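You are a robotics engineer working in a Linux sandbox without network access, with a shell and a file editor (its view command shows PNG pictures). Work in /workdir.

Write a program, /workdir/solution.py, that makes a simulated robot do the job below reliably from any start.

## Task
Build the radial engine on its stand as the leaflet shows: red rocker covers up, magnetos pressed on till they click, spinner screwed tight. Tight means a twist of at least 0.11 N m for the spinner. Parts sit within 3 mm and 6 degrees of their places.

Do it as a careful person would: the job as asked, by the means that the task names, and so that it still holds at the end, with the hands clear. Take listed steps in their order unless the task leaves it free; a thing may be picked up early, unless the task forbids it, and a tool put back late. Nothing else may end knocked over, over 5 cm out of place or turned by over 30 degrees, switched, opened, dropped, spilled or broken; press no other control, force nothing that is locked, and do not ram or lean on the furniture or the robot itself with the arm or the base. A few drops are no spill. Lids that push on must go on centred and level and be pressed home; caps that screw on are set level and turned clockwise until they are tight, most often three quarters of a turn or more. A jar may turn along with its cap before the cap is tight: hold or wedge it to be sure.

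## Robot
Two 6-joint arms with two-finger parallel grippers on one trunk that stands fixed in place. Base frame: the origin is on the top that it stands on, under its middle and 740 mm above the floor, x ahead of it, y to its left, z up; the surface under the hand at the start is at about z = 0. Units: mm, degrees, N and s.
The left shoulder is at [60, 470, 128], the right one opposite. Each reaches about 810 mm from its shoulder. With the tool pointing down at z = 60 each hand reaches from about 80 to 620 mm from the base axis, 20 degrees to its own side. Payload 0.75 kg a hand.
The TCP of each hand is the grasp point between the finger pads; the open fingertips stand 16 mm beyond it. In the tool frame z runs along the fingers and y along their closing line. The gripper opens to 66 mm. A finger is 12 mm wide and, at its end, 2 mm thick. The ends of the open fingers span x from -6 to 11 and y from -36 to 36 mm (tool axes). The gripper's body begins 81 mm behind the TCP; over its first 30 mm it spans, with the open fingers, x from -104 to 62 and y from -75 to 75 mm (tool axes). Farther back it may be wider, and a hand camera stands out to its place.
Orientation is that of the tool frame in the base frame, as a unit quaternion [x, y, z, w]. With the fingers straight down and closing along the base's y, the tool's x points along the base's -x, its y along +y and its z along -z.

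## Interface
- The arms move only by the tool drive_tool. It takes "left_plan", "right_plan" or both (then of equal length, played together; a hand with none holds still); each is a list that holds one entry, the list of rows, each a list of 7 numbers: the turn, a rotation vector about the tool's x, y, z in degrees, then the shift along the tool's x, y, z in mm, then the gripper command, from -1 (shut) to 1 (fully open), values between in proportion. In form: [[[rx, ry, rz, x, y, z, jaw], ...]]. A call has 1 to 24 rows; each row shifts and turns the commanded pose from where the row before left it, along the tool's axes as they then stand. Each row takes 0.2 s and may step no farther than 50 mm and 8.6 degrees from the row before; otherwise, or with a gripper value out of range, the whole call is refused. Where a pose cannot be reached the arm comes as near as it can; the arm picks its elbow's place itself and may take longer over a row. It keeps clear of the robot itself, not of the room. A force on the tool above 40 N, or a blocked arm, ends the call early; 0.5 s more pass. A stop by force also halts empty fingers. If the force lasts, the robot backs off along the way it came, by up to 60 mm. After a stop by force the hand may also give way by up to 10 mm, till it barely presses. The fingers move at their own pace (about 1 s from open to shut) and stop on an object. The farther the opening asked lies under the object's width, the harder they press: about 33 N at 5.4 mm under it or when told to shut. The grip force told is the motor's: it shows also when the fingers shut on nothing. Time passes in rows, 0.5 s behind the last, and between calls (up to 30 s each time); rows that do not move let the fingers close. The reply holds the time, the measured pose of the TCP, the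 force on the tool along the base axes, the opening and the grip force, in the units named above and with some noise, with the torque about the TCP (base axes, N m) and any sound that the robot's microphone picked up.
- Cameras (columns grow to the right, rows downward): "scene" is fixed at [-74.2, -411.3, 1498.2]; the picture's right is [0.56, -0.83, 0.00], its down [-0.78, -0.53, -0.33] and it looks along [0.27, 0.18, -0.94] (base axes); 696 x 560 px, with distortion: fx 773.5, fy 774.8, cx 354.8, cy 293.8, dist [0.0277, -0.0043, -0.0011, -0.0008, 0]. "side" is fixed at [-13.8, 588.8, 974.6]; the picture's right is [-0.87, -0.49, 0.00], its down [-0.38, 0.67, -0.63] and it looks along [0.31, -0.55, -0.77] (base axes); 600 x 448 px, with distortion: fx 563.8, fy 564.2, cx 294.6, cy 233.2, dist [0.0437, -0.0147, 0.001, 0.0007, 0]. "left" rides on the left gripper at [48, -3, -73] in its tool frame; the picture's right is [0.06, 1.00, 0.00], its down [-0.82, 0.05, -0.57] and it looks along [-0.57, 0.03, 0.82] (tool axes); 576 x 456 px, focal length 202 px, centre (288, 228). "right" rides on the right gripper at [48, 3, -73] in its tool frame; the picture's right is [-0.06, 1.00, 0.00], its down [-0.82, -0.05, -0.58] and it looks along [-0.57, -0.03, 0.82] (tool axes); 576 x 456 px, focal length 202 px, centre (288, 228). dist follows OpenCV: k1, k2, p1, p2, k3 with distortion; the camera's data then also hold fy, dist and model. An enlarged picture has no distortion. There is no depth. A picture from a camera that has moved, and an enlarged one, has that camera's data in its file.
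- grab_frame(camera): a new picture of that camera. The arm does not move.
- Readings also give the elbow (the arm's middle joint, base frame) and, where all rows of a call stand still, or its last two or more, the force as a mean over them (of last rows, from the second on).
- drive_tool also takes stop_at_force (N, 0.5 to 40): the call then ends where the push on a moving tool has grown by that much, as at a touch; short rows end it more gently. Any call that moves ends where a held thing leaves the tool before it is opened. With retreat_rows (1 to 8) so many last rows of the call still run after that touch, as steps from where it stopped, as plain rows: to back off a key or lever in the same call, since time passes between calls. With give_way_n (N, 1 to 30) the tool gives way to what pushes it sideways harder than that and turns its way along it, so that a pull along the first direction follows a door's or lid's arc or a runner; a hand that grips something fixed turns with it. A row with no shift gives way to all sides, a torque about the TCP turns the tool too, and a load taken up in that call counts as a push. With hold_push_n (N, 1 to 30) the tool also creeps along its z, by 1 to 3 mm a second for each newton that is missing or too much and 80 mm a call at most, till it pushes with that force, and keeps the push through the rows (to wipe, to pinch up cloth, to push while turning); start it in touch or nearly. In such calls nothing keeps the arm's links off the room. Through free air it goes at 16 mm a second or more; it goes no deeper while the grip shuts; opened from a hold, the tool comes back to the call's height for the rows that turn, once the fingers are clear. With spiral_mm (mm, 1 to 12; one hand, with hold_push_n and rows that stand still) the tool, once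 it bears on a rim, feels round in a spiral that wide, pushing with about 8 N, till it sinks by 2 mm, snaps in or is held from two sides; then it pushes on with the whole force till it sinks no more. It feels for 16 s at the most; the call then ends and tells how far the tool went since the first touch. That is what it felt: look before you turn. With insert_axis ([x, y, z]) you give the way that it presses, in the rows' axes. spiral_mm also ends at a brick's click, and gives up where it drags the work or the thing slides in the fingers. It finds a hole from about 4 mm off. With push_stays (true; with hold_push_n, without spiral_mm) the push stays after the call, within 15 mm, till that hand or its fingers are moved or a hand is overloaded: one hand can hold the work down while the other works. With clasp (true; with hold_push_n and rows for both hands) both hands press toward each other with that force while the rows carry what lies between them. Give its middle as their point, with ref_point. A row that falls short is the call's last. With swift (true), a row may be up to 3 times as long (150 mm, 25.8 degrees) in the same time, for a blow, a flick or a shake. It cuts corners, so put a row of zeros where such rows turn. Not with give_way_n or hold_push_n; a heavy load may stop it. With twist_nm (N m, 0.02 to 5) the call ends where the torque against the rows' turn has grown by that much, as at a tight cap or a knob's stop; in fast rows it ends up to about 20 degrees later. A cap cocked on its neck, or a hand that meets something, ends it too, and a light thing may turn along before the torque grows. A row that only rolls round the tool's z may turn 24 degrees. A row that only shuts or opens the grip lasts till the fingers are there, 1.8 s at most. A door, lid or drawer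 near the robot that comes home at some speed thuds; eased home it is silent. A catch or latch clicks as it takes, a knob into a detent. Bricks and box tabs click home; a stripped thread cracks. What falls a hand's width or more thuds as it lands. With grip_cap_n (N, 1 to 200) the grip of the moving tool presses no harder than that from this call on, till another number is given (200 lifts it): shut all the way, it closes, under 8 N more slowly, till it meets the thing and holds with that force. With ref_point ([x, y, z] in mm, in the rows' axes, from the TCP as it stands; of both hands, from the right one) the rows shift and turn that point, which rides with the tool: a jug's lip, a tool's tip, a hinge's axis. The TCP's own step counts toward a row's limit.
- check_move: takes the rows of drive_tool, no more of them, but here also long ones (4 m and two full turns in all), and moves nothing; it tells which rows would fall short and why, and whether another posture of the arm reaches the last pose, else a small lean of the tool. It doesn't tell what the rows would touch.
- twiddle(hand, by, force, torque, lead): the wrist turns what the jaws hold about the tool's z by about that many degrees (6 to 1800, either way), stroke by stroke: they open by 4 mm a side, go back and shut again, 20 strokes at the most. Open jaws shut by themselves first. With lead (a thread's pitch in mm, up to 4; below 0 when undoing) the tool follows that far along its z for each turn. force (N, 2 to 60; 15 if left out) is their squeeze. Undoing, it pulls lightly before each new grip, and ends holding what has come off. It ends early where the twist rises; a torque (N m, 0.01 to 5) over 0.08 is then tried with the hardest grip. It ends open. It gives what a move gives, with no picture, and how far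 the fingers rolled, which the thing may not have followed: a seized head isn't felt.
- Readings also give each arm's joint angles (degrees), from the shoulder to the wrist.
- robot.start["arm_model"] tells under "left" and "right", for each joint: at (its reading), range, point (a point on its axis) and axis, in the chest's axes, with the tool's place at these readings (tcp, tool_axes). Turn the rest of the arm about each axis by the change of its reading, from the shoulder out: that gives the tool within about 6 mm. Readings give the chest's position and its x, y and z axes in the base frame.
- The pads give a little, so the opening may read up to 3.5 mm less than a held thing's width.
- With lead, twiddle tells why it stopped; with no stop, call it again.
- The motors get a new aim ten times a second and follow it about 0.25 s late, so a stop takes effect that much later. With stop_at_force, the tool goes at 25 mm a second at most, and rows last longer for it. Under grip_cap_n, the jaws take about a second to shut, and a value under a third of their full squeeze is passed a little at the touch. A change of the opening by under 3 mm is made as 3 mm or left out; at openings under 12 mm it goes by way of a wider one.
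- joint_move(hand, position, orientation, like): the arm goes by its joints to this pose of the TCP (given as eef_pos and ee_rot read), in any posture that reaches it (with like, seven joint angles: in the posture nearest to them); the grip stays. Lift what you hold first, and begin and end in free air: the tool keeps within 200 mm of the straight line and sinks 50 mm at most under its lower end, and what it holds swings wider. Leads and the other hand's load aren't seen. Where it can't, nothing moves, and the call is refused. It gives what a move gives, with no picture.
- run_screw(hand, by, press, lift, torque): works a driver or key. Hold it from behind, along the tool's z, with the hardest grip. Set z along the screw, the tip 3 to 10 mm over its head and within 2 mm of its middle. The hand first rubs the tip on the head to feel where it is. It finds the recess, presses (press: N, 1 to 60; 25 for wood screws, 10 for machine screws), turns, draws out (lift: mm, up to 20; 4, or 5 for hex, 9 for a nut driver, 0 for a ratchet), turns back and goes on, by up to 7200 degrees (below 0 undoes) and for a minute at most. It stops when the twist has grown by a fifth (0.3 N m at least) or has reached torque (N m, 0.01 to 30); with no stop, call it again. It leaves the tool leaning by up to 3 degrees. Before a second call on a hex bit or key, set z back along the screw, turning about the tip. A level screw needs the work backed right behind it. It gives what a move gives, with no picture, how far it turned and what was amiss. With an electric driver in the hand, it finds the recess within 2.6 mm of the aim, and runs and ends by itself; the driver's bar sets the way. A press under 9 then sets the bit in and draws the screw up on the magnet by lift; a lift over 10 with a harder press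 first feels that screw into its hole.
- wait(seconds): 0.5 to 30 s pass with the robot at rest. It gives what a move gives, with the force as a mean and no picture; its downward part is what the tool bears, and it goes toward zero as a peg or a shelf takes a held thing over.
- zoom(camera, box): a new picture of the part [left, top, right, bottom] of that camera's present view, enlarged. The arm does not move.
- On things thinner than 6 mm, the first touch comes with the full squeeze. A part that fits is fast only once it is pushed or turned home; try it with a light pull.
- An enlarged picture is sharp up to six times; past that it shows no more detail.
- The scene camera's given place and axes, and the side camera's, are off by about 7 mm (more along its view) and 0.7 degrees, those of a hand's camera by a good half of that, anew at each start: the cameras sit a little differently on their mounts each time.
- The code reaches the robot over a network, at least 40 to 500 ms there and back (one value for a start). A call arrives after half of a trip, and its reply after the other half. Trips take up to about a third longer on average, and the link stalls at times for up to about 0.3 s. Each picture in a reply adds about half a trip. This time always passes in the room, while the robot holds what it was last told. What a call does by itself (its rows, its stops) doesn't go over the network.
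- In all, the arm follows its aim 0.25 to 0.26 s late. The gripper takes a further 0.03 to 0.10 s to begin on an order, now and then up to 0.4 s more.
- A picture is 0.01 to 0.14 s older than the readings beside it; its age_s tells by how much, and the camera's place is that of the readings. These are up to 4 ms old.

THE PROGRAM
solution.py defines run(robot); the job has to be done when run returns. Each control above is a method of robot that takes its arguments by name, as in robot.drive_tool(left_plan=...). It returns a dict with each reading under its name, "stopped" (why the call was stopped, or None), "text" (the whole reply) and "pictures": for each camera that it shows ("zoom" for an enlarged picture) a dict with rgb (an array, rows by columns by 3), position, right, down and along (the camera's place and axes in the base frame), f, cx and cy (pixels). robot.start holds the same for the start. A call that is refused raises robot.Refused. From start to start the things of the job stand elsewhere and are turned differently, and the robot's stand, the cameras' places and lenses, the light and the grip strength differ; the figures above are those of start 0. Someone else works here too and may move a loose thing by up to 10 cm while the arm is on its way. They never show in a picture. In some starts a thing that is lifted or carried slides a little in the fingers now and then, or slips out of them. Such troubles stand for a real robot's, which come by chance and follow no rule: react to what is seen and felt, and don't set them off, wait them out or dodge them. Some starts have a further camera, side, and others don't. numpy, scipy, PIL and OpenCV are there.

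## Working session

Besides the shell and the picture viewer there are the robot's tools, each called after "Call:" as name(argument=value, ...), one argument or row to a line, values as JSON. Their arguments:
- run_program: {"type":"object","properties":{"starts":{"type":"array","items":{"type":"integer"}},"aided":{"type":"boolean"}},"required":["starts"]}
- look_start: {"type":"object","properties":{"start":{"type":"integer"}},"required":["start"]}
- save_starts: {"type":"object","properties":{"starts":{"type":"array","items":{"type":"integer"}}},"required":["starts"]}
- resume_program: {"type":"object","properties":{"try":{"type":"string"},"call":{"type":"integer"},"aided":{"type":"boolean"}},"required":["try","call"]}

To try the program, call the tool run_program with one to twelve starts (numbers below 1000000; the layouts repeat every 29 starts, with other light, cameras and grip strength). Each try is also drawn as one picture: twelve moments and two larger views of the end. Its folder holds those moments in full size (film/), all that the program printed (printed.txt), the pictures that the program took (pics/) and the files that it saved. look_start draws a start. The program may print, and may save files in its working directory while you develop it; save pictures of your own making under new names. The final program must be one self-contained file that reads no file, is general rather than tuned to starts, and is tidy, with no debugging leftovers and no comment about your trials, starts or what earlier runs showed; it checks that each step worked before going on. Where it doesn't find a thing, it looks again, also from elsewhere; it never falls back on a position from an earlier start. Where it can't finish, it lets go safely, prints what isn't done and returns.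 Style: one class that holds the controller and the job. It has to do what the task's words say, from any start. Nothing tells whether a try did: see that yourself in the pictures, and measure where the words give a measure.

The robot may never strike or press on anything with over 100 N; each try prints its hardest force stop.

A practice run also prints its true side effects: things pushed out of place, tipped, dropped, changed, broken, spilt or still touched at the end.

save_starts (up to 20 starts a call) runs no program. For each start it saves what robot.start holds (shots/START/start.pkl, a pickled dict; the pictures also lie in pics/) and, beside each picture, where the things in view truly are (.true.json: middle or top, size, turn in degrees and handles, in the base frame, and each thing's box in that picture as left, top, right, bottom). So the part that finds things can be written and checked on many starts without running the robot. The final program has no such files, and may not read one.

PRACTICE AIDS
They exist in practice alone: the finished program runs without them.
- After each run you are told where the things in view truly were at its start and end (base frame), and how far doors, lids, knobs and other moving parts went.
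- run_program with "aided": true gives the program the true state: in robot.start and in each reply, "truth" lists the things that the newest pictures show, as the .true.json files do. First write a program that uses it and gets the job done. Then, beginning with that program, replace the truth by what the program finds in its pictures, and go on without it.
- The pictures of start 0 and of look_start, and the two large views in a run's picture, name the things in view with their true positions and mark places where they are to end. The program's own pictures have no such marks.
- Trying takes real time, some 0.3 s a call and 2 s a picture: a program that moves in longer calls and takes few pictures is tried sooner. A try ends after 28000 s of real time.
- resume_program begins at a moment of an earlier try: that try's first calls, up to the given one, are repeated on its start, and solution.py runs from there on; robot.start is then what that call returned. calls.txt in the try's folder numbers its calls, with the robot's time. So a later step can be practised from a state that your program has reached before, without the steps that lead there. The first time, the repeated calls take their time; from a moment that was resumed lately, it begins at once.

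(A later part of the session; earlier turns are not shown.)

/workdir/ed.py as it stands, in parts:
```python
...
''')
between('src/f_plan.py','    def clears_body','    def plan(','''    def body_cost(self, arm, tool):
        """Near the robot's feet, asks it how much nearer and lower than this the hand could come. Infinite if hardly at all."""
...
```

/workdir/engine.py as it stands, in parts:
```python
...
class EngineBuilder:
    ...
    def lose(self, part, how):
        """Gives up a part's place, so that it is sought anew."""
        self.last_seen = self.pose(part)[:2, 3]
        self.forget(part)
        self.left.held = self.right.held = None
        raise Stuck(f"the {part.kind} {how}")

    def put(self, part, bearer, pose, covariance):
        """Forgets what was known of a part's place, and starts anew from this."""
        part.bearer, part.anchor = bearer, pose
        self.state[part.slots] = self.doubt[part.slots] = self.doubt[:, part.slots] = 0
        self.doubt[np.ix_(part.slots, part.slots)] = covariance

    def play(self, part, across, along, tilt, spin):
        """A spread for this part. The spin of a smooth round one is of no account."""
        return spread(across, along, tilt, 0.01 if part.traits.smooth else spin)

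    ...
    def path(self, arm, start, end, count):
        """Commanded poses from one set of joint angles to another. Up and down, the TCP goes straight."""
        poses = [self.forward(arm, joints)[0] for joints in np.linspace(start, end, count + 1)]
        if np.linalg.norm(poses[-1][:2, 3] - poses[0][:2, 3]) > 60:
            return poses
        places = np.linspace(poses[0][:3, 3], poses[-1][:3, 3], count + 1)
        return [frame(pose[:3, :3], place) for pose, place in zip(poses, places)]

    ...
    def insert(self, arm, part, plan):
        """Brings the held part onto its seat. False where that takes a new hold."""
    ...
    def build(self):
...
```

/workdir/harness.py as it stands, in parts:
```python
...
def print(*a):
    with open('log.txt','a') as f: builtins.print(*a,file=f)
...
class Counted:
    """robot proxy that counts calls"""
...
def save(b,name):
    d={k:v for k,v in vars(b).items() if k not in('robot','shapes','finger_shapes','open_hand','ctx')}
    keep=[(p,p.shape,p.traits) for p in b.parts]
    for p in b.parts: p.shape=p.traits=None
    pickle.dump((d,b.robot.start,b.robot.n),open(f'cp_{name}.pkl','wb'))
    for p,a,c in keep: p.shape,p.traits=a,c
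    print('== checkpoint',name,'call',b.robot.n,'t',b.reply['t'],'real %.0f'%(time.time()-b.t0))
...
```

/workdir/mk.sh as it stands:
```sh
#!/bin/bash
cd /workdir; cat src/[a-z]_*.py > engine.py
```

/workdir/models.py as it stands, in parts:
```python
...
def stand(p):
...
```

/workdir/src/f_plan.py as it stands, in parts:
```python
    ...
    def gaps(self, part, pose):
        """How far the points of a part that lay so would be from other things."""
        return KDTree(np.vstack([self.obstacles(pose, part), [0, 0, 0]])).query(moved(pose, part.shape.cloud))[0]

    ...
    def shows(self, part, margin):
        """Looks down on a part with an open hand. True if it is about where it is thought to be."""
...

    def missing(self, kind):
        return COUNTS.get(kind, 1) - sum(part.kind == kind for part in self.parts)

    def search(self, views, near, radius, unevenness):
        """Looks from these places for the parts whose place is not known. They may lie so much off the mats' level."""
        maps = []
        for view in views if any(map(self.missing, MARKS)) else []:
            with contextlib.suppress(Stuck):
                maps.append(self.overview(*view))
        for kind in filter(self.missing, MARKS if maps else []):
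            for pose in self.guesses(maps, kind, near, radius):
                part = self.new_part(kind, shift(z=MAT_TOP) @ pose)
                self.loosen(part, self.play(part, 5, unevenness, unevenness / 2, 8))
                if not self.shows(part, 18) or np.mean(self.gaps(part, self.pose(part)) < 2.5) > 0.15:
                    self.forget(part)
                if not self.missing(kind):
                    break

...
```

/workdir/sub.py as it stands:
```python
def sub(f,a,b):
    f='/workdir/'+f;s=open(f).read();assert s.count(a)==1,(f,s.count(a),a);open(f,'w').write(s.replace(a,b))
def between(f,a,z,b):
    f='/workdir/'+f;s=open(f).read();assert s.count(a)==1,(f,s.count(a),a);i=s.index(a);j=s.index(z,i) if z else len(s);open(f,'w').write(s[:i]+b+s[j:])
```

```bash
cd /workdir; cat src/c_vision.py src/c_w_finder.py src/d_kinds.py
```

```text
# ---------------------------------------------------------------- fitting a shape to a picture
# "bodies" is a list of (shape, pose in the camera's axes).

def project(picture, points):
    return points[..., :2] / points[..., 2:] * picture["f"] + [picture["cx"] - 0.5, picture["cy"] - 0.5]


def rays_through(picture, pixels):
    rays = np.c_[(pixels - [picture["cx"] - 0.5, picture["cy"] - 0.5]) / picture["f"], np.ones(len(pixels))]
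    return rays / np.linalg.norm(rays, axis=1)[:, None]


def sampled(image, pixels):
    return cv2.remap(image, pixels[..., 0], pixels[..., 1], cv2.INTER_LINEAR, borderMode=cv2.BORDER_REPLICATE)


def cast(bodies, rays):
    """What each ray meets first: its distance, the normal and tone there, and the indices of body and solid."""
    hit = Record(far=np.full(len(rays), 1e6), normal=np.zeros((len(rays), 3)), label=np.full((len(rays), 3), -9))
    for body, (shape, pose) in enumerate(bodies):
        eye, local = inverse(pose)[:3, 3], rays @ pose[:3, :3]
        towards = shape.centres - eye
        reach = towards @ local.T
        near = ((towards ** 2).sum(1) - shape.radii ** 2)[:, None] < reach * np.abs(reach)
        near[(towards ** 2).sum(1) < shape.radii ** 2] = True
        for solid in np.nonzero(near.any(1))[0]:
            which, faces = np.nonzero(near[solid])[0], shape.faces[solid]
            slope = local[which] @ faces[:, :3].T + 1e-12
            crossing = -(faces[:, :3] @ eye + faces[:, 3]) / slope
            entries = np.where(slope < 0, crossing, -1e9)
            entry, leave = entries.max(1), np.where(slope > 0, crossing, 1e9).min(1)
            met = (entry < leave) & (entry > 0) & (entry < hit.far[which])
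            hit.far[which[met]] = entry[met]
            hit.normal[which[met]] = faces[entries[met].argmax(1), :3] @ pose[:3, :3].T
            hit.label[which[met]] = shape.solids[solid][1], body, solid
    return hit


def projected_edges(picture, shape, pose, which):
    """Pixels and unit normals of some edge points, and how far a unit step along each edge goes in the picture."""
    points = moved(pose, shape.points[which])
    pixels = project(picture, points)
    along = (project(picture, points + 0.01 * shape.ways[which] @ pose[:3, :3].T) - pixels) * 100
    size = np.linalg.norm(along, axis=1) + 1e-9
    return pixels, along[:, ::-1] * [-1, 1] / size[:, None], size * points[:, 2] / picture["f"]


def visible_edges(picture, bodies, pitch=4):
    """Indices of the first body's edge points that should show as edges, about one in each pitch of pixels."""
    shape, pose = bodies[0]
    view = inverse(pose)[:3, 3] - shape.points
    first, second = (view * shape.first).sum(1) > 0, (view * shape.second).sum(1) > 0
    which = np.nonzero(((first != second) | (shape.sharp & first)) & (moved(pose, shape.points)[:, 2] > 20))[0]
    pixels, normals, size = projected_edges(picture, shape, pose, which)
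    inside = (pixels > 4).all(1) & (pixels < np.array(picture["rgb"].shape[1::-1]) - 5).all(1) & (size > 0.2)
    which, pixels, normals = which[inside], pixels[inside], normals[inside]
    hit = cast(bodies, rays_through(picture, np.vstack([pixels + 1.2 * normals, pixels - 1.2 * normals])))
    far, normal, label = (a.reshape(2, len(which), *a.shape[1:]) for a in (hit.far, hit.normal, hit.label))
    distance = np.linalg.norm(view[which], axis=1)
    slack = 0.5 + 7 * distance / picture["f"]
    creased, stepped = (normal[0] * normal[1]).sum(1) < 0.9, np.ptp(far, axis=0) > 3 * slack
    differ = (label[0, :, 0] != label[1, :, 0]) | creased | stepped
    own = (label[..., 1] == 0) & (label[..., 2] == shape.owner[which])
    shows = differ & own.any(0) & (own | (far > distance - slack)).all(0)
    cells = np.c_[pixels // pitch, np.round(np.arctan2(normals[:, 1], normals[:, 0]) % np.pi / 0.8)]
    return which[shows][np.unique(cells[shows], axis=0, return_index=True)[1]]


def edge_maps(picture):
    """The smoothed logarithm of a picture, its grain, and at half size a map of edges for each of 8 directions."""
    if "edges" not in picture:
        image = cv2.GaussianBlur(np.log(picture["rgb"].astype(np.float32) + 25), (0, 0), 1.0)
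        small = cv2.resize(image, None, fx=0.5, fy=0.5, interpolation=cv2.INTER_AREA)
        gx, gy = cv2.Sobel(small, cv2.CV_32F, 1, 0) / 16, cv2.Sobel(small, cv2.CV_32F, 0, 1) / 16
        grain = max(0.006, 3 * float(np.median(np.sqrt((gx * gx + gy * gy).sum(2)))))
        power = np.array([np.linalg.norm(gx * np.cos(a) + gy * np.sin(a), axis=2) for a in np.arange(8) * np.pi / 8])
        crosswise = np.roll(power, 4, axis=0)
        directed = ((power - crosswise) / (power + crosswise + 2 * grain)).astype(np.float32)
        picture["edges"] = Record(image=image, grain=grain, directed=directed)
    return picture["edges"]


def edge_candidates(picture, pixels, normals, reach):
    """Offsets and weights of the four strongest edges along each normal."""
    maps, steps = edge_maps(picture), np.arange(-reach - 2, reach + 3)
    lines, profile = pixels[:, None] + steps[None, :, None] * normals[:, None], 0
    for aside in range(-2, 3):
        at = (lines + aside * (normals[:, ::-1] * [1, -1])[:, None]).astype(np.float32)
        profile = profile + sampled(maps.image, at)
    slope = np.linalg.norm(profile[:, 2:] - profile[:, :-2], axis=2) / 10
    peaks = np.where((slope[:, 1:-1] >= slope[:, :-2]) & (slope[:, 1:-1] > slope[:, 2:]), slope[:, 1:-1], 0)
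    best, rows = np.argsort(-peaks, axis=1)[:, :4], np.arange(len(pixels))[:, None]
    before, top, after = slope[rows, best], slope[rows, best + 1], slope[rows, best + 2]
    offsets = best - reach + np.clip((before - after) / (2 * (before - 2 * top + after) - 1e-9), -0.5, 0.5)
    strength = peaks[rows, best]
    above_grain = strength ** 2 / (strength ** 2 + (1.5 * maps.grain) ** 2)
    return offsets, above_grain * np.sqrt(np.minimum(strength, 0.1) / 0.03)


def pixel_gains(picture, shape, pose, which, directions):
    """How far edge points move along these directions of the picture for each component of the body's twist."""
    points = moved(pose, shape.points[which])
    gains = np.c_[directions, -(directions * points[:, :2]).sum(1) / points[:, 2]] * picture["f"] / points[:, 2:]
    gains = gains @ pose[:3, :3]
    return np.c_[gains, np.cross(shape.points[which], gains)]


def direction_bins(normals):
    return np.round(np.arctan2(normals[:, 1], normals[:, 0]) * 8 / np.pi).astype(int) % 8


def match_score(picture, shape, pose, which):
    pixels, normals, _ = projected_edges(picture, shape, pose, which)
    directed = edge_maps(picture).directed
    x, y = np.round((pixels - 0.5) / 2).astype(int).clip(0, np.array(directed.shape[:0:-1]) - 1).T
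    return float(directed[direction_bins(normals), y, x].mean())


def coarse_guesses(picture, shape, pose, which, prior, count=3):
    """Twists worth refining: poses drawn from the prior, each slid over the picture to where it matches best."""
    rng = np.random.default_rng(0)
    which = rng.permutation(which)[:160]
    gains = np.vstack([pixel_gains(picture, shape, pose, which, np.tile(way, (len(which), 1))) for way in np.eye(2)])
    centre_gain = gains.reshape(2, -1, 6).mean(1)
    centre_spread = centre_gain @ prior @ centre_gain.T + np.eye(2)
    reach = int(np.clip(1.6 * np.sqrt(centre_spread.diagonal().max()), 3, 90))
    pad, span = 2 * reach + 2, 2 * reach + 1
    directed = np.array([np.pad(cv2.GaussianBlur(edges, (0, 0), 1.0), pad) for edges in edge_maps(picture).directed])
    slides = 2.0 * np.stack(np.meshgrid(*[np.arange(-reach, reach + 1)] * 2), -1)
    slide_cost = 0.004 * ((slides @ np.linalg.inv(centre_spread)) * slides).sum(2)
    recentre = prior @ centre_gain.T @ np.linalg.inv(centre_spread)
    root, weight = np.linalg.cholesky(prior), np.linalg.inv(prior)
    found, around = [], np.zeros(6)
    for scale, draws in ((0.0, 1), (1.2, 70), (0.6, 35), (0.3, 25)):
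        for _ in range(draws):
            step = scale * root @ rng.standard_normal(6)
            guess = around + step - recentre @ centre_gain @ step
            pixels, normals, _ = projected_edges(picture, shape, pose @ twist(guess), which)
            corner = np.round((pixels - centre_gain @ guess - 0.5) / 2).astype(int) + pad - reach
            corner = corner.clip(0, np.array(directed.shape[:0:-1]) - span)
            total = sum(directed[k, y:y + span, x:x + span] for k, (x, y) in zip(direction_bins(normals), corner))
            total = total / len(which) - slide_cost
            best = np.unravel_index(total.argmax(), total.shape)
            guess = guess + recentre @ (slides[best] - centre_gain @ guess)
            found.append((total[best] + slide_cost[best] - 0.004 * guess @ weight @ guess, guess))
        found.sort(key=lambda entry: -entry[0])
        around = found[0][1]
    guesses = []
    for _, guess in found:
        apart = (guess - other for other in guesses)
        if len(guesses) < count and all(np.std(gains @ d) > 3 or np.abs(centre_gain @ d).max() > 6 for d in apart):
            guesses.append(guess)
    return guesses


def refine(picture, shape, pose, which, prior, guess, widths):
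    """Draws the edges onto the picture's. Returns the twist, and what the picture alone would add to it, how surely."""
    weight = np.linalg.inv(prior)
    for width in widths:
        now = pose @ twist(guess)
        pixels, normals, _ = projected_edges(picture, shape, now, which)
        offsets, strengths = edge_candidates(picture, pixels, normals, int(2.5 * width + 3))
        gains, step = pixel_gains(picture, shape, now, which, normals), np.zeros(6)
        for _ in range(5):
            votes = strengths * np.exp(-0.5 * ((offsets - (gains @ step)[:, None]) / width) ** 2)
            total = votes.sum(1)
            trust = total / (total + 0.15) / width ** 2 / max(3, len(which) / 150)
            information = gains.T @ (gains * trust[:, None])
            pull = gains.T @ (trust * (votes * offsets).sum(1) / (total + 1e-12))
            step = np.linalg.solve(information + weight, pull - weight @ guess)
        guess = untwist(twist(guess) @ twist(step))
    doubt = np.linalg.inv(information + 1e-4 * weight)
    return Record(twist=guess, rest=doubt @ (pull - information @ step), doubt=doubt)


def fit_shape(picture, bodies, prior):
    """Fits the first body, whose twist has the covariance prior. None if too little of it is in view."""
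    def merit(guess):
        return match_score(picture, shape, pose @ twist(guess), which) - 0.004 * guess @ np.linalg.solve(prior, guess)

    shape, pose = bodies[0]
    which = visible_edges(picture, bodies)
    if len(which) < 25:
        return None
    best = max((refine(picture, shape, pose, which, prior, guess, (4, 3, 2)).twist
                for guess in coarse_guesses(picture, shape, pose, which, prior)), key=merit)
    spins = np.linspace(-3, 3, 61) * np.degrees(np.sqrt(prior[5, 5]))
    best = max((untwist(twist(best) @ turn("z", spin)) for spin in spins), key=merit)
    which = visible_edges(picture, [(shape, pose @ twist(best))] + bodies[1:])
    if len(which) < 25:
        return None
    fit = refine(picture, shape, pose, which, prior, best, (2, 1.5, 1, 1))
    fit.score, fit.count = match_score(picture, shape, pose @ twist(fit.twist), which), len(which)
    return fit


# ---------------------------------------------------------------- finding parts by their colours
# Colours are the logarithms of brightness, redness and blueness, less those of the table or mat around.

CELL = 2.0
GRID = np.stack(np.meshgrid(np.arange(0, 600, CELL), np.arange(-720, 380, CELL), indexing="ij"), -1)
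CLEAR_ROWS = 190
COLOURS = {
    "ground": ((0.03, 0, 0), (0.11, 0.04, 0.07)),
    "silver": ((-0.25, -0.01, 0.04), (0.15, 0.03, 0.06)),
    "grey": ((-0.42, -0.06, 0.1), (0.2, 0.03, 0.06)),
    "black": ((-1.2, 0, 0), (0.33, 0.07, 0.1)),
    "red": ((-0.55, 0.8, 0), (0.35, 0.27, 0.1)),
    "blue": ((-0.45, -0.26, 0.34), (0.25, 0.07, 0.09)),
    "brown": ((-0.64, 0.43, -0.29), (0.25, 0.11, 0.09)),
    "gold": ((-0.65, 0.2, -0.7), (0.35, 0.1, 0.3)),
}


def circles(radii, z, sides=8):
    return lathe([(r, z) for r in radii], 0, sides)


def top_view(pictures, camera, height):
    """The colours that the pictures of one camera show on a level plane; NaN where they show nothing."""
    local = moved(inverse(camera), np.dstack([GRID, np.full(GRID.shape[:2], height)]))
    view = np.full(local.shape, np.nan, np.float32)
    for picture in pictures:
        pixels = project(picture, np.dstack([local[..., :2], local[..., 2].clip(1)])).astype(np.float32)
        seen = ((pixels >= -0.5) & (pixels <= np.array(picture["rgb"].shape[1::-1]) - 0.5)).all(2)
        smooth = cv2.GaussianBlur(picture["rgb"].astype(np.float32), (0, 0), picture["f"] / 400)
        view[seen] = np.log(sampled(smooth, pixels) + 8)[seen]
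    return view @ np.float32([[1 / 3, 1, 0], [1 / 3, -1, -1], [1 / 3, 0, 1]])


def colour_maps(pictures, camera):
    """Gives a function that tells, for a height over the mats, how well each cell matches each colour."""
    coarse = top_view(pictures, camera, MAT_TOP)[::6, ::6]
    coarse = np.where(np.isnan(coarse), np.nanmedian(coarse, axis=(0, 1)), coarse)
    ground = cv2.resize(median_filter(coarse, (19, 19, 1)), GRID.shape[1::-1])

    @functools.cache
    def at_height(height):
        view = top_view(pictures, camera, MAT_TOP + height) - ground
        likes = {name: np.exp(-0.5 * (((view - np.float32(mean)) / np.float32(width)) ** 2).sum(2))
                 for name, (mean, width) in COLOURS.items()}
        return {name: np.nan_to_num(like / (sum(likes.values()) + 0.01)) for name, like in likes.items()}

    return at_height


def mark_scores(maps, marks, headings):
    """For each cell, how well a part's marks show there at the best of these headings, and that heading.
    A mark is some points at one height with the colours that they have or, after a "not", do not have."""
    def shown(share, points):
        cells = np.round(points[:, :2] / CELL).astype(int) + pad
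        return sum(share[i:i + GRID.shape[0], j:j + GRID.shape[1]] for i, j in cells) / len(cells)

    pad, shares = 60, []
    for words, points in marks:
        share = sum(maps(points[0, 2])[word] for word in words.split() if word != "not")
        shares.append(np.pad(1 - share if words.startswith("not") else share, pad))
    scores = np.array([np.prod([shown(share, spun(points, angle)) for share, (_, points) in zip(shares, marks)], axis=0)
                       for angle in headings])
    return scores.max(0), np.array(headings)[scores.argmax(0)]


# ---------------------------------------------------------------- the parts, and how they are held

PAD = np.array([3.5, 0, 12])
DOWN = turn("y", 180)
ROUND = range(0, 360, 15)
FAINT = 0.12


def hold(point, yaw, tilt, roll=0):
    """The tool's pose with its pads at a point. At yaw 0 the camera is on the side of -x, and a tilt lowers it."""
    return shift(*point) @ turn("z", yaw) @ turn("y", -tilt) @ turn("x", roll) @ DOWN @ shift(*-PAD)


def upright_holds(height, yaws=(0,), tilts=(0, 8, -8, 16, -16, -24, 24, -32)):
    return [(hold((0, 0, height), yaw, tilt), abs(tilt) / 10) for yaw in yaws for tilt in tilts]


def cylinder_holds():
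    angles = ((0, -18, 0, 0), (0, -24, 0, 0.3), (0, -32, 0, 2), (180, 8, 0, 1), (180, 14, 0, 1.5),
              (0, -18, 15, 3), (0, -18, -15, 3), (180, 8, 15, 3), (180, 8, -15, 3))
    return [(hold((-4, 0, 13 if roll else 11), yaw, tilt, roll), cost) for yaw, tilt, roll, cost in angles]


def kind(solids, size_doubt, width=0, holds=(), round_=True, least_score=0.21, geared=False, twirl=0):
    """A kind of part: its width between the fingers, its holds with their costs, and how far it may spin unnoticed."""
    return Record(solids=solids, size_doubt=size_doubt, width=width, holds=holds, round=round_, least_score=least_score,
                  smooth=round_ and not geared, twirl=twirl)


KINDS = {
    "stand": kind(stand_solids, 0.001, round_=False, least_score=FAINT),
    "ring": kind(ring_solids, 0.002, 14, [(hold((0, side * 66, 8.4), 0, 0, -side * roll), roll / 10)
                                          for side in (-1, 1) for roll in (10, 14, 18)]),
    "drum": kind(drum_solids, 0.003, 22, upright_holds(19)),
    "cylinder": kind(cylinder_solids, 0.003, 27, cylinder_holds(), False),
    "cover": kind(cover_solids, 0.002, 58, upright_holds(15, (90, 270), (0, -8, 8)), False),
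    "magneto": kind(magneto_solids, 0.004, 16,
                    upright_holds(15) + [(grip, cost + 1) for grip, cost in upright_holds(25)]),
    "planet": kind(planet_solids, 0.004, 15, upright_holds(7), least_score=0.16, geared=True),
    "sun": kind(sun_solids, 0.004, 16, upright_holds(18), least_score=0.18, geared=True),
    "nose": kind(nose_solids, 0.003, 58, upright_holds(8)),
    "propeller": kind(propeller_solids, 0.004, 30, upright_holds(8, (0, 180)), False, twirl=10),
    "spinner": kind(spinner_solids, 0.005, 30, [(hold((-PAD[0], 0, 8), 0, 0), 0)]),
}


# How each kind shows from above. The kinds are sought in this order, the plainest last.
MARKS = {
    "stand": [("black", circles([54], 8, 16)), ("grey black", circles([12, 26], 40)),
              ("not black", circles([96], 0, 12)), ("gold brown", block([-16, -8, 0, 8, 16], [-50], [8]))],
    "ring": [("brown", circles([66], 12, 24)), ("not brown", circles([52, 80], 12, 12))],
    "drum": [("gold", circles([14, 18], 8)), ("ground silver", circles([34], 8))],
    "cylinder": [("red", block([18, 22, 26], [-7.5, 7.5], [28])), ("black", block([-22, -16, -10, -4], [-9, 9], [20])),
                 ("not red black", block([-20, 0, 20], [-24, 24], [12])),
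                 ("not red", block([-20, -10, 0, 40], [-7.5, 7.5], [28]))],
    "propeller": [("brown", block(range(-84, 85, 8), [0], [12])),
                  ("not brown", block(range(-80, 81, 20), [-24, 24], [12])),
                  ("gold", block([-106, -102, 102, 106], [0], [8]))],
    "nose": [("blue", circles([12, 20], 16)), ("not blue", circles([42], 12)), ("ground silver", circles([46], 8))],
    "cover": [("grey", circles([12, 24, 32], 12)), ("ground silver", circles([58], 8, 12)),
              ("grey silver", np.vstack([spun(block([41, 45], [-4, 4], [8]), a) for a in DOWELS])),
              ("not grey", np.vstack([spun(block([44], [-4, 4], [8]), a) for a in NOTCHES]))],
    "spinner": [("red", circles([3, 7, 10], 16)), ("ground silver", circles([28], 12))],
    "sun": [("gold", circles([4, 7], 12)), ("not gold", circles([20], 12)), ("ground", circles([24], 12))],
    "magneto": [("black", circles([2, 5], 16)), ("ground", circles([26], 12))],
    "planet": [("silver grey", circles([2, 5], 8)), ("not ground", circles([2, 5], 8))]
    + [("ground", spun(block([-21, -16, 16, 21], [0], [8]), a)) for a in (0, 45, 90, 135)],
}
COUNTS = {"cylinder": 7, "magneto": 2, "planet": 3}


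def gate(top, depth=3.0, aside=(0, 0), push=4.0):
    """A narrow place on the way down to a seat: it begins at the height top, and is passed best with this offset."""
    return Record(top=top, passed=top - depth, aside=aside, push=push)


def seat_on(base, pose, *gates, spins=ROUND, point=(0, 0, 0), push=4.0, guided=True):
    """Where a part belongs, in the axes of base, and by what angles it may lie turned. Its point must be in line.
    On a guided seat a shaft or a pin runs through it."""
    return Record(base=base, pose=pose, gates=gates, spins=spins, point=np.array(point), push=push, guided=guided)


def hand_solids(*openings):
    """The room that a hand takes up, in the tool's axes: its fingers at these openings, its body and its camera."""
    fingers = [np.vstack([corners + [0, side * opening / 2, 0] for opening in openings])
               for side in (-1, 1) for corners, _ in finger_solids(side)]
    camera = moved(shift(48, 0, -73) @ turn("y", -35), block([-22, 22], [-25, 25], [-30, 2]))
    return fingers + [block([-104, 62], [-75, 75], [-81, -200]), block([-30, 30], [-30, 30], [-75, -81]), camera]


def distance(arm, pose):
    return np.linalg.norm(pose[:2, 3] - arm.pivots[0][:2])


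class Stuck(Exception):
    """A step cannot be finished."""
```

```bash
cd /workdir; python - <<'E'
from sub import sub
sub('src/f_plan.py','''                if not self.shows(part, 18) or np.mean(self.gaps(part, self.pose(part)) < 2.5) > 0.15:
''','''                if not (self.shows(part, 18) and self.lies_free(part)):
''')
sub('src/f_plan.py','''    def missing(self, kind):
''','''    def lies_free(self, part):
        """Whether a part could lie so on the mats: neither within another thing nor round the stand."""
        pose = self.pose(part)
        return np.mean(self.gaps(part, pose) < 2.5) < 0.15 and np.linalg.norm((pose - self.pose(self.stand))[:2, 3]) > 25

    def missing(self, kind):
''')
E
./mk.sh; awk 'length>120' src/*.py; cat harness.py | head -150; cat dev_full.py
```

```text
        return np.mean(self.gaps(part, pose) < 2.5) < 0.15 and np.linalg.norm((pose - self.pose(self.stand))[:2, 3]) > 25
"""Development wrapper: logs every fit, draws overlays."""
import sys,pickle,time,json,os
sys.path.insert(0,'/workdir')
import numpy as np,cv2
import engine as E
from engine import *
np.set_printoptions(precision=2,suppress=True,linewidth=220)
import builtins
def print(*a):
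    with open('log.txt','a') as f: builtins.print(*a,file=f)
def both(*a): print('!!',*a);builtins.print(*a)
E.print=both
def d6(x): return np.r_[x[:3],np.degrees(x[3:])]
def overlay(pic,bodies,gain=1.6):
    im=np.clip(255*(pic['rgb']/255.)**(1/gain),0,255).astype(np.uint8).copy()
    w=visible_edges(pic,bodies,3);u=projected_edges(pic,*bodies[0],w)[0]
    for x,y in np.round(u).astype(int): im[y,x]=(0,255,0)
    return im
NAMES={'engine stand':'stand','exhaust ring':'ring','cam drum':'drum','engine cylinder':'cylinder','front crankcase':'cover','planet gear':'planet','sun gear':'sun','nose case':'nose'}
def truth_parts(things):
    out=[]
    for t in things:
        k=NAMES.get(t['name'])
        if not k: continue
        T=shift(t['centre'][0],t['centre'][1],t['foot_top_z'][0])@turn('z',t['yaw'])
        if k=='cover': T=T@shift(y=2)
        if k=='cylinder': T=T@shift(x=-1)
        out.append((k,T))
        if k=='ring': out+=[('magneto',T@shift(128,0)),('magneto',T@shift(128,-48)),('spinner',T@shift(73,130))]
        if k=='nose': out.append(('propeller',T@shift(-72,-100)@turn('z',90)))
    return out
class Logged(EngineBuilder):
    def __init__(s,robot):
        s.n=0;s.t0=time.time();os.makedirs('fits',exist_ok=True);s.ctx=None
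        real=E.fit_shape
        def spy(pic,bodies,prior):
            t=time.process_time();fit=real(pic,bodies,prior);arm,part=s.ctx or (None,None);kind=part.kind if part else 'hand'
            where='' if part is None or part.bearer is None else 'fitted' if part.bearer is s.stand else 'held'
            names={id(v):k for k,v in s.shapes.items()};names.update({id(s.finger_shapes[0]):'f0',id(s.finger_shapes[1]):'f1',id(s.open_hand):'hand'})
            ok,jpg=cv2.imencode('.png',pic['rgb'])
            rec=dict(pic={k:v for k,v in pic.items() if k in('f','cx','cy')},png=jpg,bodies=[(names.get(id(a),'stand'),b) for a,b in bodies],prior=prior,fit=fit and vars(fit),kind=kind,where=where,
                     arm=arm and arm.name,joints=arm and arm.joints,camera=arm and s.camera_pose(arm),index=part and [p is part for p in s.parts].index(True),t=s.reply['t'])
            pickle.dump(rec,open(f'fits/{s.n:03d}.pkl','wb'))
            if fit: print(f'  [{s.n}] t={s.reply["t"]} {kind} {where} score {fit.score:.2f} tw',d6(fit.twist),'sd',d6(np.sqrt(prior.diagonal())).round(1),f'{time.process_time()-t:.1f}s')
            else: print(f'  [{s.n}] {kind} {where} not in view')
            s.n+=1;return fit
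        E.fit_shape=spy
        super().__init__(robot)
    def measure(s,arm,part,pic):
        s.ctx=arm,part;r=super().measure(arm,part,pic);s.ctx=None;return r
    def move_joints(s,arm,targets,pace,free):
        q0=arm.joints;lag=arm.lag.copy();super().move_joints(arm,targets,pace,free)
        with open('moves.pkl','ab') as f: pickle.dump(dict(arm=arm.name,q0=q0,q=arm.joints,aim=arm.aim_joints,target=targets[-1],J=s.forward(arm,arm.joints)[1],F=s.reply[arm.name+'_ft_force'],T=s.reply[arm.name+'_wrist_torque'],pace=pace,free=free,t=s.reply['t'],lag=lag,caller=sys._getframe(1).f_code.co_name,held=arm.held and arm.held.kind),f)
    def lower(s,arm,goal,point,height,stride,slack=0.0,push=4.0):
        s.low=goal;r=super().lower(arm,goal,point,height,stride,slack,push);print('  lower to %.1f ->'%height,r);return r
    def steer(s,arm,step,point):
        r=super().steer(arm,step,point);m=-d6(s.miss(arm,s.low,point))
        if getattr(s,'seat',None): m=d6(np.r_[s.offset(arm.held,s.seat),untwist(inverse(s.seat_pose(s.seat))@s.pose(arm.held))[3:]])
        print('   s %4.1f | %5.2f %5.2f %6.1f | %5.2f %5.2f %5.2f | F %s w %s'%(step[2],*m,s.reply[arm.name+'_ft_force'],s.reply[arm.name+'_grip_width']));return r
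    def shows(s,part,margin):
        a=s.pose(part);r=super().shows(part,margin);b=s.pose(part)
        print('FOUND' if r else 'MIRAGE',part.kind,a[:2,3].round(),round(heading(a)),'->',b[:3,3].round(1),round(heading(b)),'overlap %.2f'%np.mean(s.gaps(part,b)<2.5));return r
    def search(s,views,near,radius,u):
        if any(map(s.missing,MARKS)): print('SEARCH',[k[:3] for k in MARKS if s.missing(k)],np.round(near),len(views))
        super().search(views,near,radius,u)
    def prepare(s):
        super().prepare();save(s,'start')
    def fit_one(s,kind,seats):
        i=sum(p.bearer is s.stand for p in s.parts);print('STEP',i,kind);r=super().fit_one(kind,seats);save(s,str(i));return r
    def overview(s,arm,x,y,yaw):
        real=E.colour_maps
        def spy(pics,cam):
            pickle.dump(([dict(f=p['f'],cx=p['cx'],cy=p['cy'],png=cv2.imencode('.png',p['rgb'])[1]) for p in pics],cam),open('view_%04d.pkl'%s.robot.n,'wb'));return real(pics,cam)
        E.colour_maps=spy
        try: return super().overview(arm,x,y,yaw)
        finally: E.colour_maps=real
    def pick(s,arm,part,plan):
        grip=plan.grip
        tool=s.pose(part)@grip;print('PICK',arm.name,part.kind,s.pose(part)[:3,3].round(),'tool z',tool[:3,2].round(2),'yaw %.0f'%wrapped(heading(tool)+180),'cost %.1f'%plan.cost,'opening',plan.opening)
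        super().pick(arm,part,plan);print('in hand',d6(untwist(inverse(s.own_pose(part))@inverse(grip))),s.reply[arm.name+'_grip_width'],s.reply[arm.name+'_finger_force'])
    def slide_on(s,arm,part,seat):
        s.seat=seat
        try: r=super().slide_on(arm,part,seat)
        finally: s.seat=None
        s.tell(arm,part,seat,'slid %s'%r);return r
    def ease_in(s,arm,part,seat):
        s.seat=seat
        try: r=super().ease_in(arm,part,seat)
        finally: s.seat=None
        s.tell(arm,part,seat,'slid %s'%r);return r
    def slid_since(s,part,before):
        r=super().slid_since(part,before)
        if (r>(1.5,3)).any(): print('SLIDE',part.kind,d6(untwist(shift(*-PAD)@s.own_pose(part)@inverse(before)@shift(*PAD))),s.reply['t'])
        return r
    def inspect(s,arm,part,spot):
        b=s.own_pose(part);super().inspect(arm,part,spot);print('INSPECT',d6(untwist(shift(*-PAD)@s.own_pose(part)@inverse(b)@shift(*PAD))))
    def check_seat(s,arm,part,seat):
        try: super().check_seat(arm,part,seat);s.tell(arm,part,seat,'left True')
        except Stuck: s.tell(arm,part,seat,'left False');raise
    def wind(s,arm):
        n=len(s.twists);r=super().wind(arm);print('wind',r,s.twists[n:],arm.joints[5]);return r
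    def tell(s,arm,part,seat,word):
        print(word,d6(untwist(inverse(s.seat_pose(seat))@s.pose(part))),s.reply[arm.name+'_ft_force'],s.reply[arm.name+'_grip_width'],s.reply['t'])
    def from_truth(s):
        for k,T in truth_parts(s.robot.start['truth']):
            p=s.new_part(k,T,spread(4,.3,.2,3 if k in('stand','cylinder','cover','propeller') else 7 if k in('planet','sun') else .01))
            if k=='stand': s.stand=p
    def of(s,k): return [p for p in s.parts if p.kind==k]
_shapes={}
def load(path):
    if not _shapes:
        _shapes.update({k:make_shape(v.solids()) for k,v in KINDS.items()});_shapes.update(f0=make_shape(finger_solids(-1)),f1=make_shape(finger_solids(1)),hand=make_shape([(c+[0,33*s,0],t) for s in(-1,1) for c,t in finger_solids(s)]))
    r=pickle.load(open(path,'rb'));r['pic']['rgb']=cv2.imdecode(r['png'],1);r['B']=[(_shapes[k],T) for k,T in r['bodies']];return r

class Counted:
    """robot proxy that counts calls"""
    def __init__(s,robot,start=None,n=0): s.r=robot;s.start=start or robot.start;s.n=n;s.Refused=robot.Refused
    def __getattr__(s,name):
        f=getattr(s.r,name)
        def call(*a,**k):
            r=f(*a,**k);s.n+=1
            if k.get('hold_push_n') or name=='twiddle': print('   TEXT',[l for l in r['text'].split('\n') if not l.startswith(('left_','right_','chest','t:','right joints','left joints')) or l.startswith('right_mean')])
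            elif r.get('stopped'): print('   STOPPED',s.n,name,r['stopped'])
            for line in r['text'].split('\n'):
                if 'sound' in line.lower() or 'heard' in line.lower(): print('   SOUND',s.n,line)
            return r
        return call
def save(b,name):
    d={k:v for k,v in vars(b).items() if k not in('robot','shapes','finger_shapes','open_hand','ctx')}
    keep=[(p,p.shape,p.traits) for p in b.parts]
    for p in b.parts: p.shape=p.traits=None
    pickle.dump((d,b.robot.start,b.robot.n),open(f'cp_{name}.pkl','wb'))
    for p,a,c in keep: p.shape,p.traits=a,c
    print('== checkpoint',name,'call',b.robot.n,'t',b.reply['t'],'real %.0f'%(time.time()-b.t0))
def old_fields(b):
    if b.stand_place is None: b.stand_place=b.pose(b.stand)
    if not b.spots: b.spots=[p.home for p in b.fitted()[::-1] if getattr(p,'home',None) is not None]
def restore(robot,path):
    import glob
    d,start,n=pickle.load(open(glob.glob('/workdir/runs/'+path)[0],'rb'));b=Logged(Counted(robot,start,n));vars(b).update({'stand_found':True,**d});b.t0=time.time()
    for p in b.parts: p.shape,p.traits=b.shapes[p.kind],KINDS[p.kind]
    old_fields(b)
    for a in b.left,b.right: a.ways=getattr(a,'ways',np.zeros(6))
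    return b
def begin(robot):
    b=Logged(Counted(robot));b.prepare();return b
def whole(robot):
    b=Logged(Counted(robot));b.build();save(b,'end');both('t',b.reply['t'],'real %.0f'%(time.time()-b.t0))
def do_steps(b,count=99):
    b.last_seen=getattr(b,'last_seen',None)
import sys
sys.path.insert(0,'/workdir')
from harness import whole
def run(robot): whole(robot)
```

```bash
cd /workdir; python - <<'E'
from sub import sub
sub('src/f_plan.py','''        pose = self.pose(part)
        return np.mean(self.gaps(part, pose) < 2.5) < 0.15 and np.linalg.norm((pose - self.pose(self.stand))[:2, 3]) > 25
''','''        pose, stand = self.pose(part), self.pose(self.stand)
        return np.mean(self.gaps(part, pose) < 2.5) < 0.15 and np.linalg.norm((pose - stand)[:2, 3]) > 25
''')
E
./mk.sh; awk 'length>120' src/*.py; cp solution.py dev_faulty.py; cat > solution.py <<'E'
import sys,itertools
sys.path.insert(0,'/workdir')
from harness import *
import harness
class Faulty(Logged):
    spoiled=None
    def steps(s):
        return itertools.islice(super().steps(),2)
    def check_seat(s,arm,part,seat):
        s.spoiled=s.spoiled or set()
        super().check_seat(arm,part,seat)
        if part.kind not in s.spoiled:
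            s.spoiled.add(part.kind);harness.print('INJECT false verdict',part.kind)
            s.put(part,None,s.pose(part),s.play(part,1,2,1,2))
            s.lose(part,'is not where it was (injected)')
def run(robot):
    b=Faulty(Counted(robot));b.build();save(b,'end')
E
```

```text
(no output)
```

Call:
run_program(
  starts=[64,67],
)

```text
start 64: the program ran to its end; ended at 360 s after 278 calls; force stops 0; side effects: none; picture: runs/043_start64/film.png
truly, at the start (base frame, mm): engine stand middle [361.0, -208.0, 75.0], turned -73.0 degrees; exhaust ring middle [267.0, -399.0, 15.0], turned -99.0 degrees; cam drum middle [267.0, -399.0, 20.0], turned -99.0 degrees; engine cylinder middle [215.0, 2.0, 24.0], turned -104.0 degrees; engine cylinder middle [238.0, 93.0, 24.0], turned -104.0 degrees; engine cylinder middle [278.0, -15.0, 24.0], turned -104.0 degrees; engine cylinder middle [302.0, 76.0, 24.0], turned -104.0 degrees; engine cylinder middle [342.0, -31.0, 24.0], turned -104.0 degrees; engine cylinder middle [366.0, 60.0, 24.0], turned -104.0 degrees; engine cylinder middle [406.0, -48.0, 24.0], turned -104.0 degrees; front crankcase middle [418.0, -401.0, 23.0], turned -99.0 degrees; planet gear middle [292.0, -533.0, 14.0], turned -99.0 degrees; planet gear middle [340.0, -540.0, 14.0], turned -99.0 degrees; planet gear middle [387.0, -548.0, 14.0], turned -99.0 degrees; sun gear middle [435.0, -555.0, 19.0], turned -99.0 degrees; nose case middle [442.0, 42.0, 24.0], turned -104.0 degrees
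truly, at the end (base frame, mm): engine stand middle [361.0, -209.0, 75.0], turned -73.0 degrees; exhaust ring middle [360.0, -209.0, 41.0], turned -23.0 degrees; cam drum middle [361.0, -208.0, 58.0], turned 159.0 degrees; engine cylinder middle [215.0, 2.0, 24.0], turned -104.0 degrees; engine cylinder middle [238.0, 93.0, 24.0], turned -104.0 degrees; engine cylinder middle [278.0, -15.0, 24.0], turned -104.0 degrees; engine cylinder middle [302.0, 76.0, 24.0], turned -104.0 degrees; engine cylinder middle [342.0, -31.0, 24.0], turned -104.0 degrees; engine cylinder middle [366.0, 60.0, 24.0], turned -104.0 degrees; engine cylinder middle [406.0, -48.0, 24.0], turned -104.0 degrees; front crankcase middle [418.0, -401.0, 23.0], turned -99.0 degrees; planet gear middle [292.0, -533.0, 14.0], turned -99.0 degrees; planet gear middle [340.0, -540.0, 14.0], turned -99.0 degrees; planet gear middle [387.0, -548.0, 14.0], turned -99.0 degrees; sun gear middle [435.0, -555.0, 19.0], turned -99.0 degrees; nose case middle [442.0, 42.0, 24.0], turned -104.0 degrees
Trying again: the ring is not where it was (injected).
Trying again: the drum is not where it was (injected).
The engine is built.

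start 67: the program ran to its end; ended at 331 s after 259 calls; force stops 0; side effects: none; picture: runs/043_start67/film.png
truly, at the start (base frame, mm): engine stand middle [337.0, -198.0, 75.0], turned -118.0 degrees; exhaust ring middle [295.0, -399.0, 15.0], turned -93.0 degrees; cam drum middle [295.0, -399.0, 20.0], turned -93.0 degrees; engine cylinder middle [199.0, 59.0, 24.0], turned -106.0 degrees; engine cylinder middle [226.0, 149.0, 24.0], turned -106.0 degrees; engine cylinder middle [263.0, 41.0, 24.0], turned -106.0 degrees; engine cylinder middle [289.0, 131.0, 24.0], turned -106.0 degrees; engine cylinder middle [326.0, 22.0, 24.0], turned -106.0 degrees; engine cylinder middle [352.0, 113.0, 24.0], turned -106.0 degrees; engine cylinder middle [390.0, 4.0, 24.0], turned -106.0 degrees; front crankcase middle [446.0, -386.0, 23.0], turned -93.0 degrees; planet gear middle [333.0, -530.0, 14.0], turned -93.0 degrees; planet gear middle [381.0, -532.0, 14.0], turned -93.0 degrees; planet gear middle [429.0, -535.0, 14.0], turned -93.0 degrees; sun gear middle [476.0, -538.0, 19.0], turned -93.0 degrees; nose case middle [428.0, 92.0, 24.0], turned -106.0 degrees
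truly, at the end (base frame, mm): engine stand middle [337.0, -198.0, 75.0], turned -118.0 degrees; exhaust ring middle [337.0, -199.0, 41.0], turned 148.0 degrees; cam drum middle [337.0, -199.0, 58.0], turned 85.0 degrees; engine cylinder middle [199.0, 59.0, 24.0], turned -106.0 degrees; engine cylinder middle [226.0, 149.0, 24.0], turned -106.0 degrees; engine cylinder middle [263.0, 41.0, 24.0], turned -106.0 degrees; engine cylinder middle [289.0, 131.0, 24.0], turned -106.0 degrees; engine cylinder middle [326.0, 22.0, 24.0], turned -106.0 degrees; engine cylinder middle [352.0, 113.0, 24.0], turned -106.0 degrees; engine cylinder middle [390.0, 4.0, 24.0], turned -106.0 degrees; front crankcase middle [446.0, -386.0, 23.0], turned -93.0 degrees; planet gear middle [333.0, -530.0, 14.0], turned -93.0 degrees; planet gear middle [381.0, -532.0, 14.0], turned -93.0 degrees; planet gear middle [429.0, -535.0, 14.0], turned -93.0 degrees; sun gear middle [476.0, -538.0, 19.0], turned -93.0 degrees; nose case middle [428.0, 92.0, 24.0], turned -106.0 degrees
Trying again: the ring is not where it was (injected).
Trying again: the drum is not where it was (injected).
The engine is built.
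```

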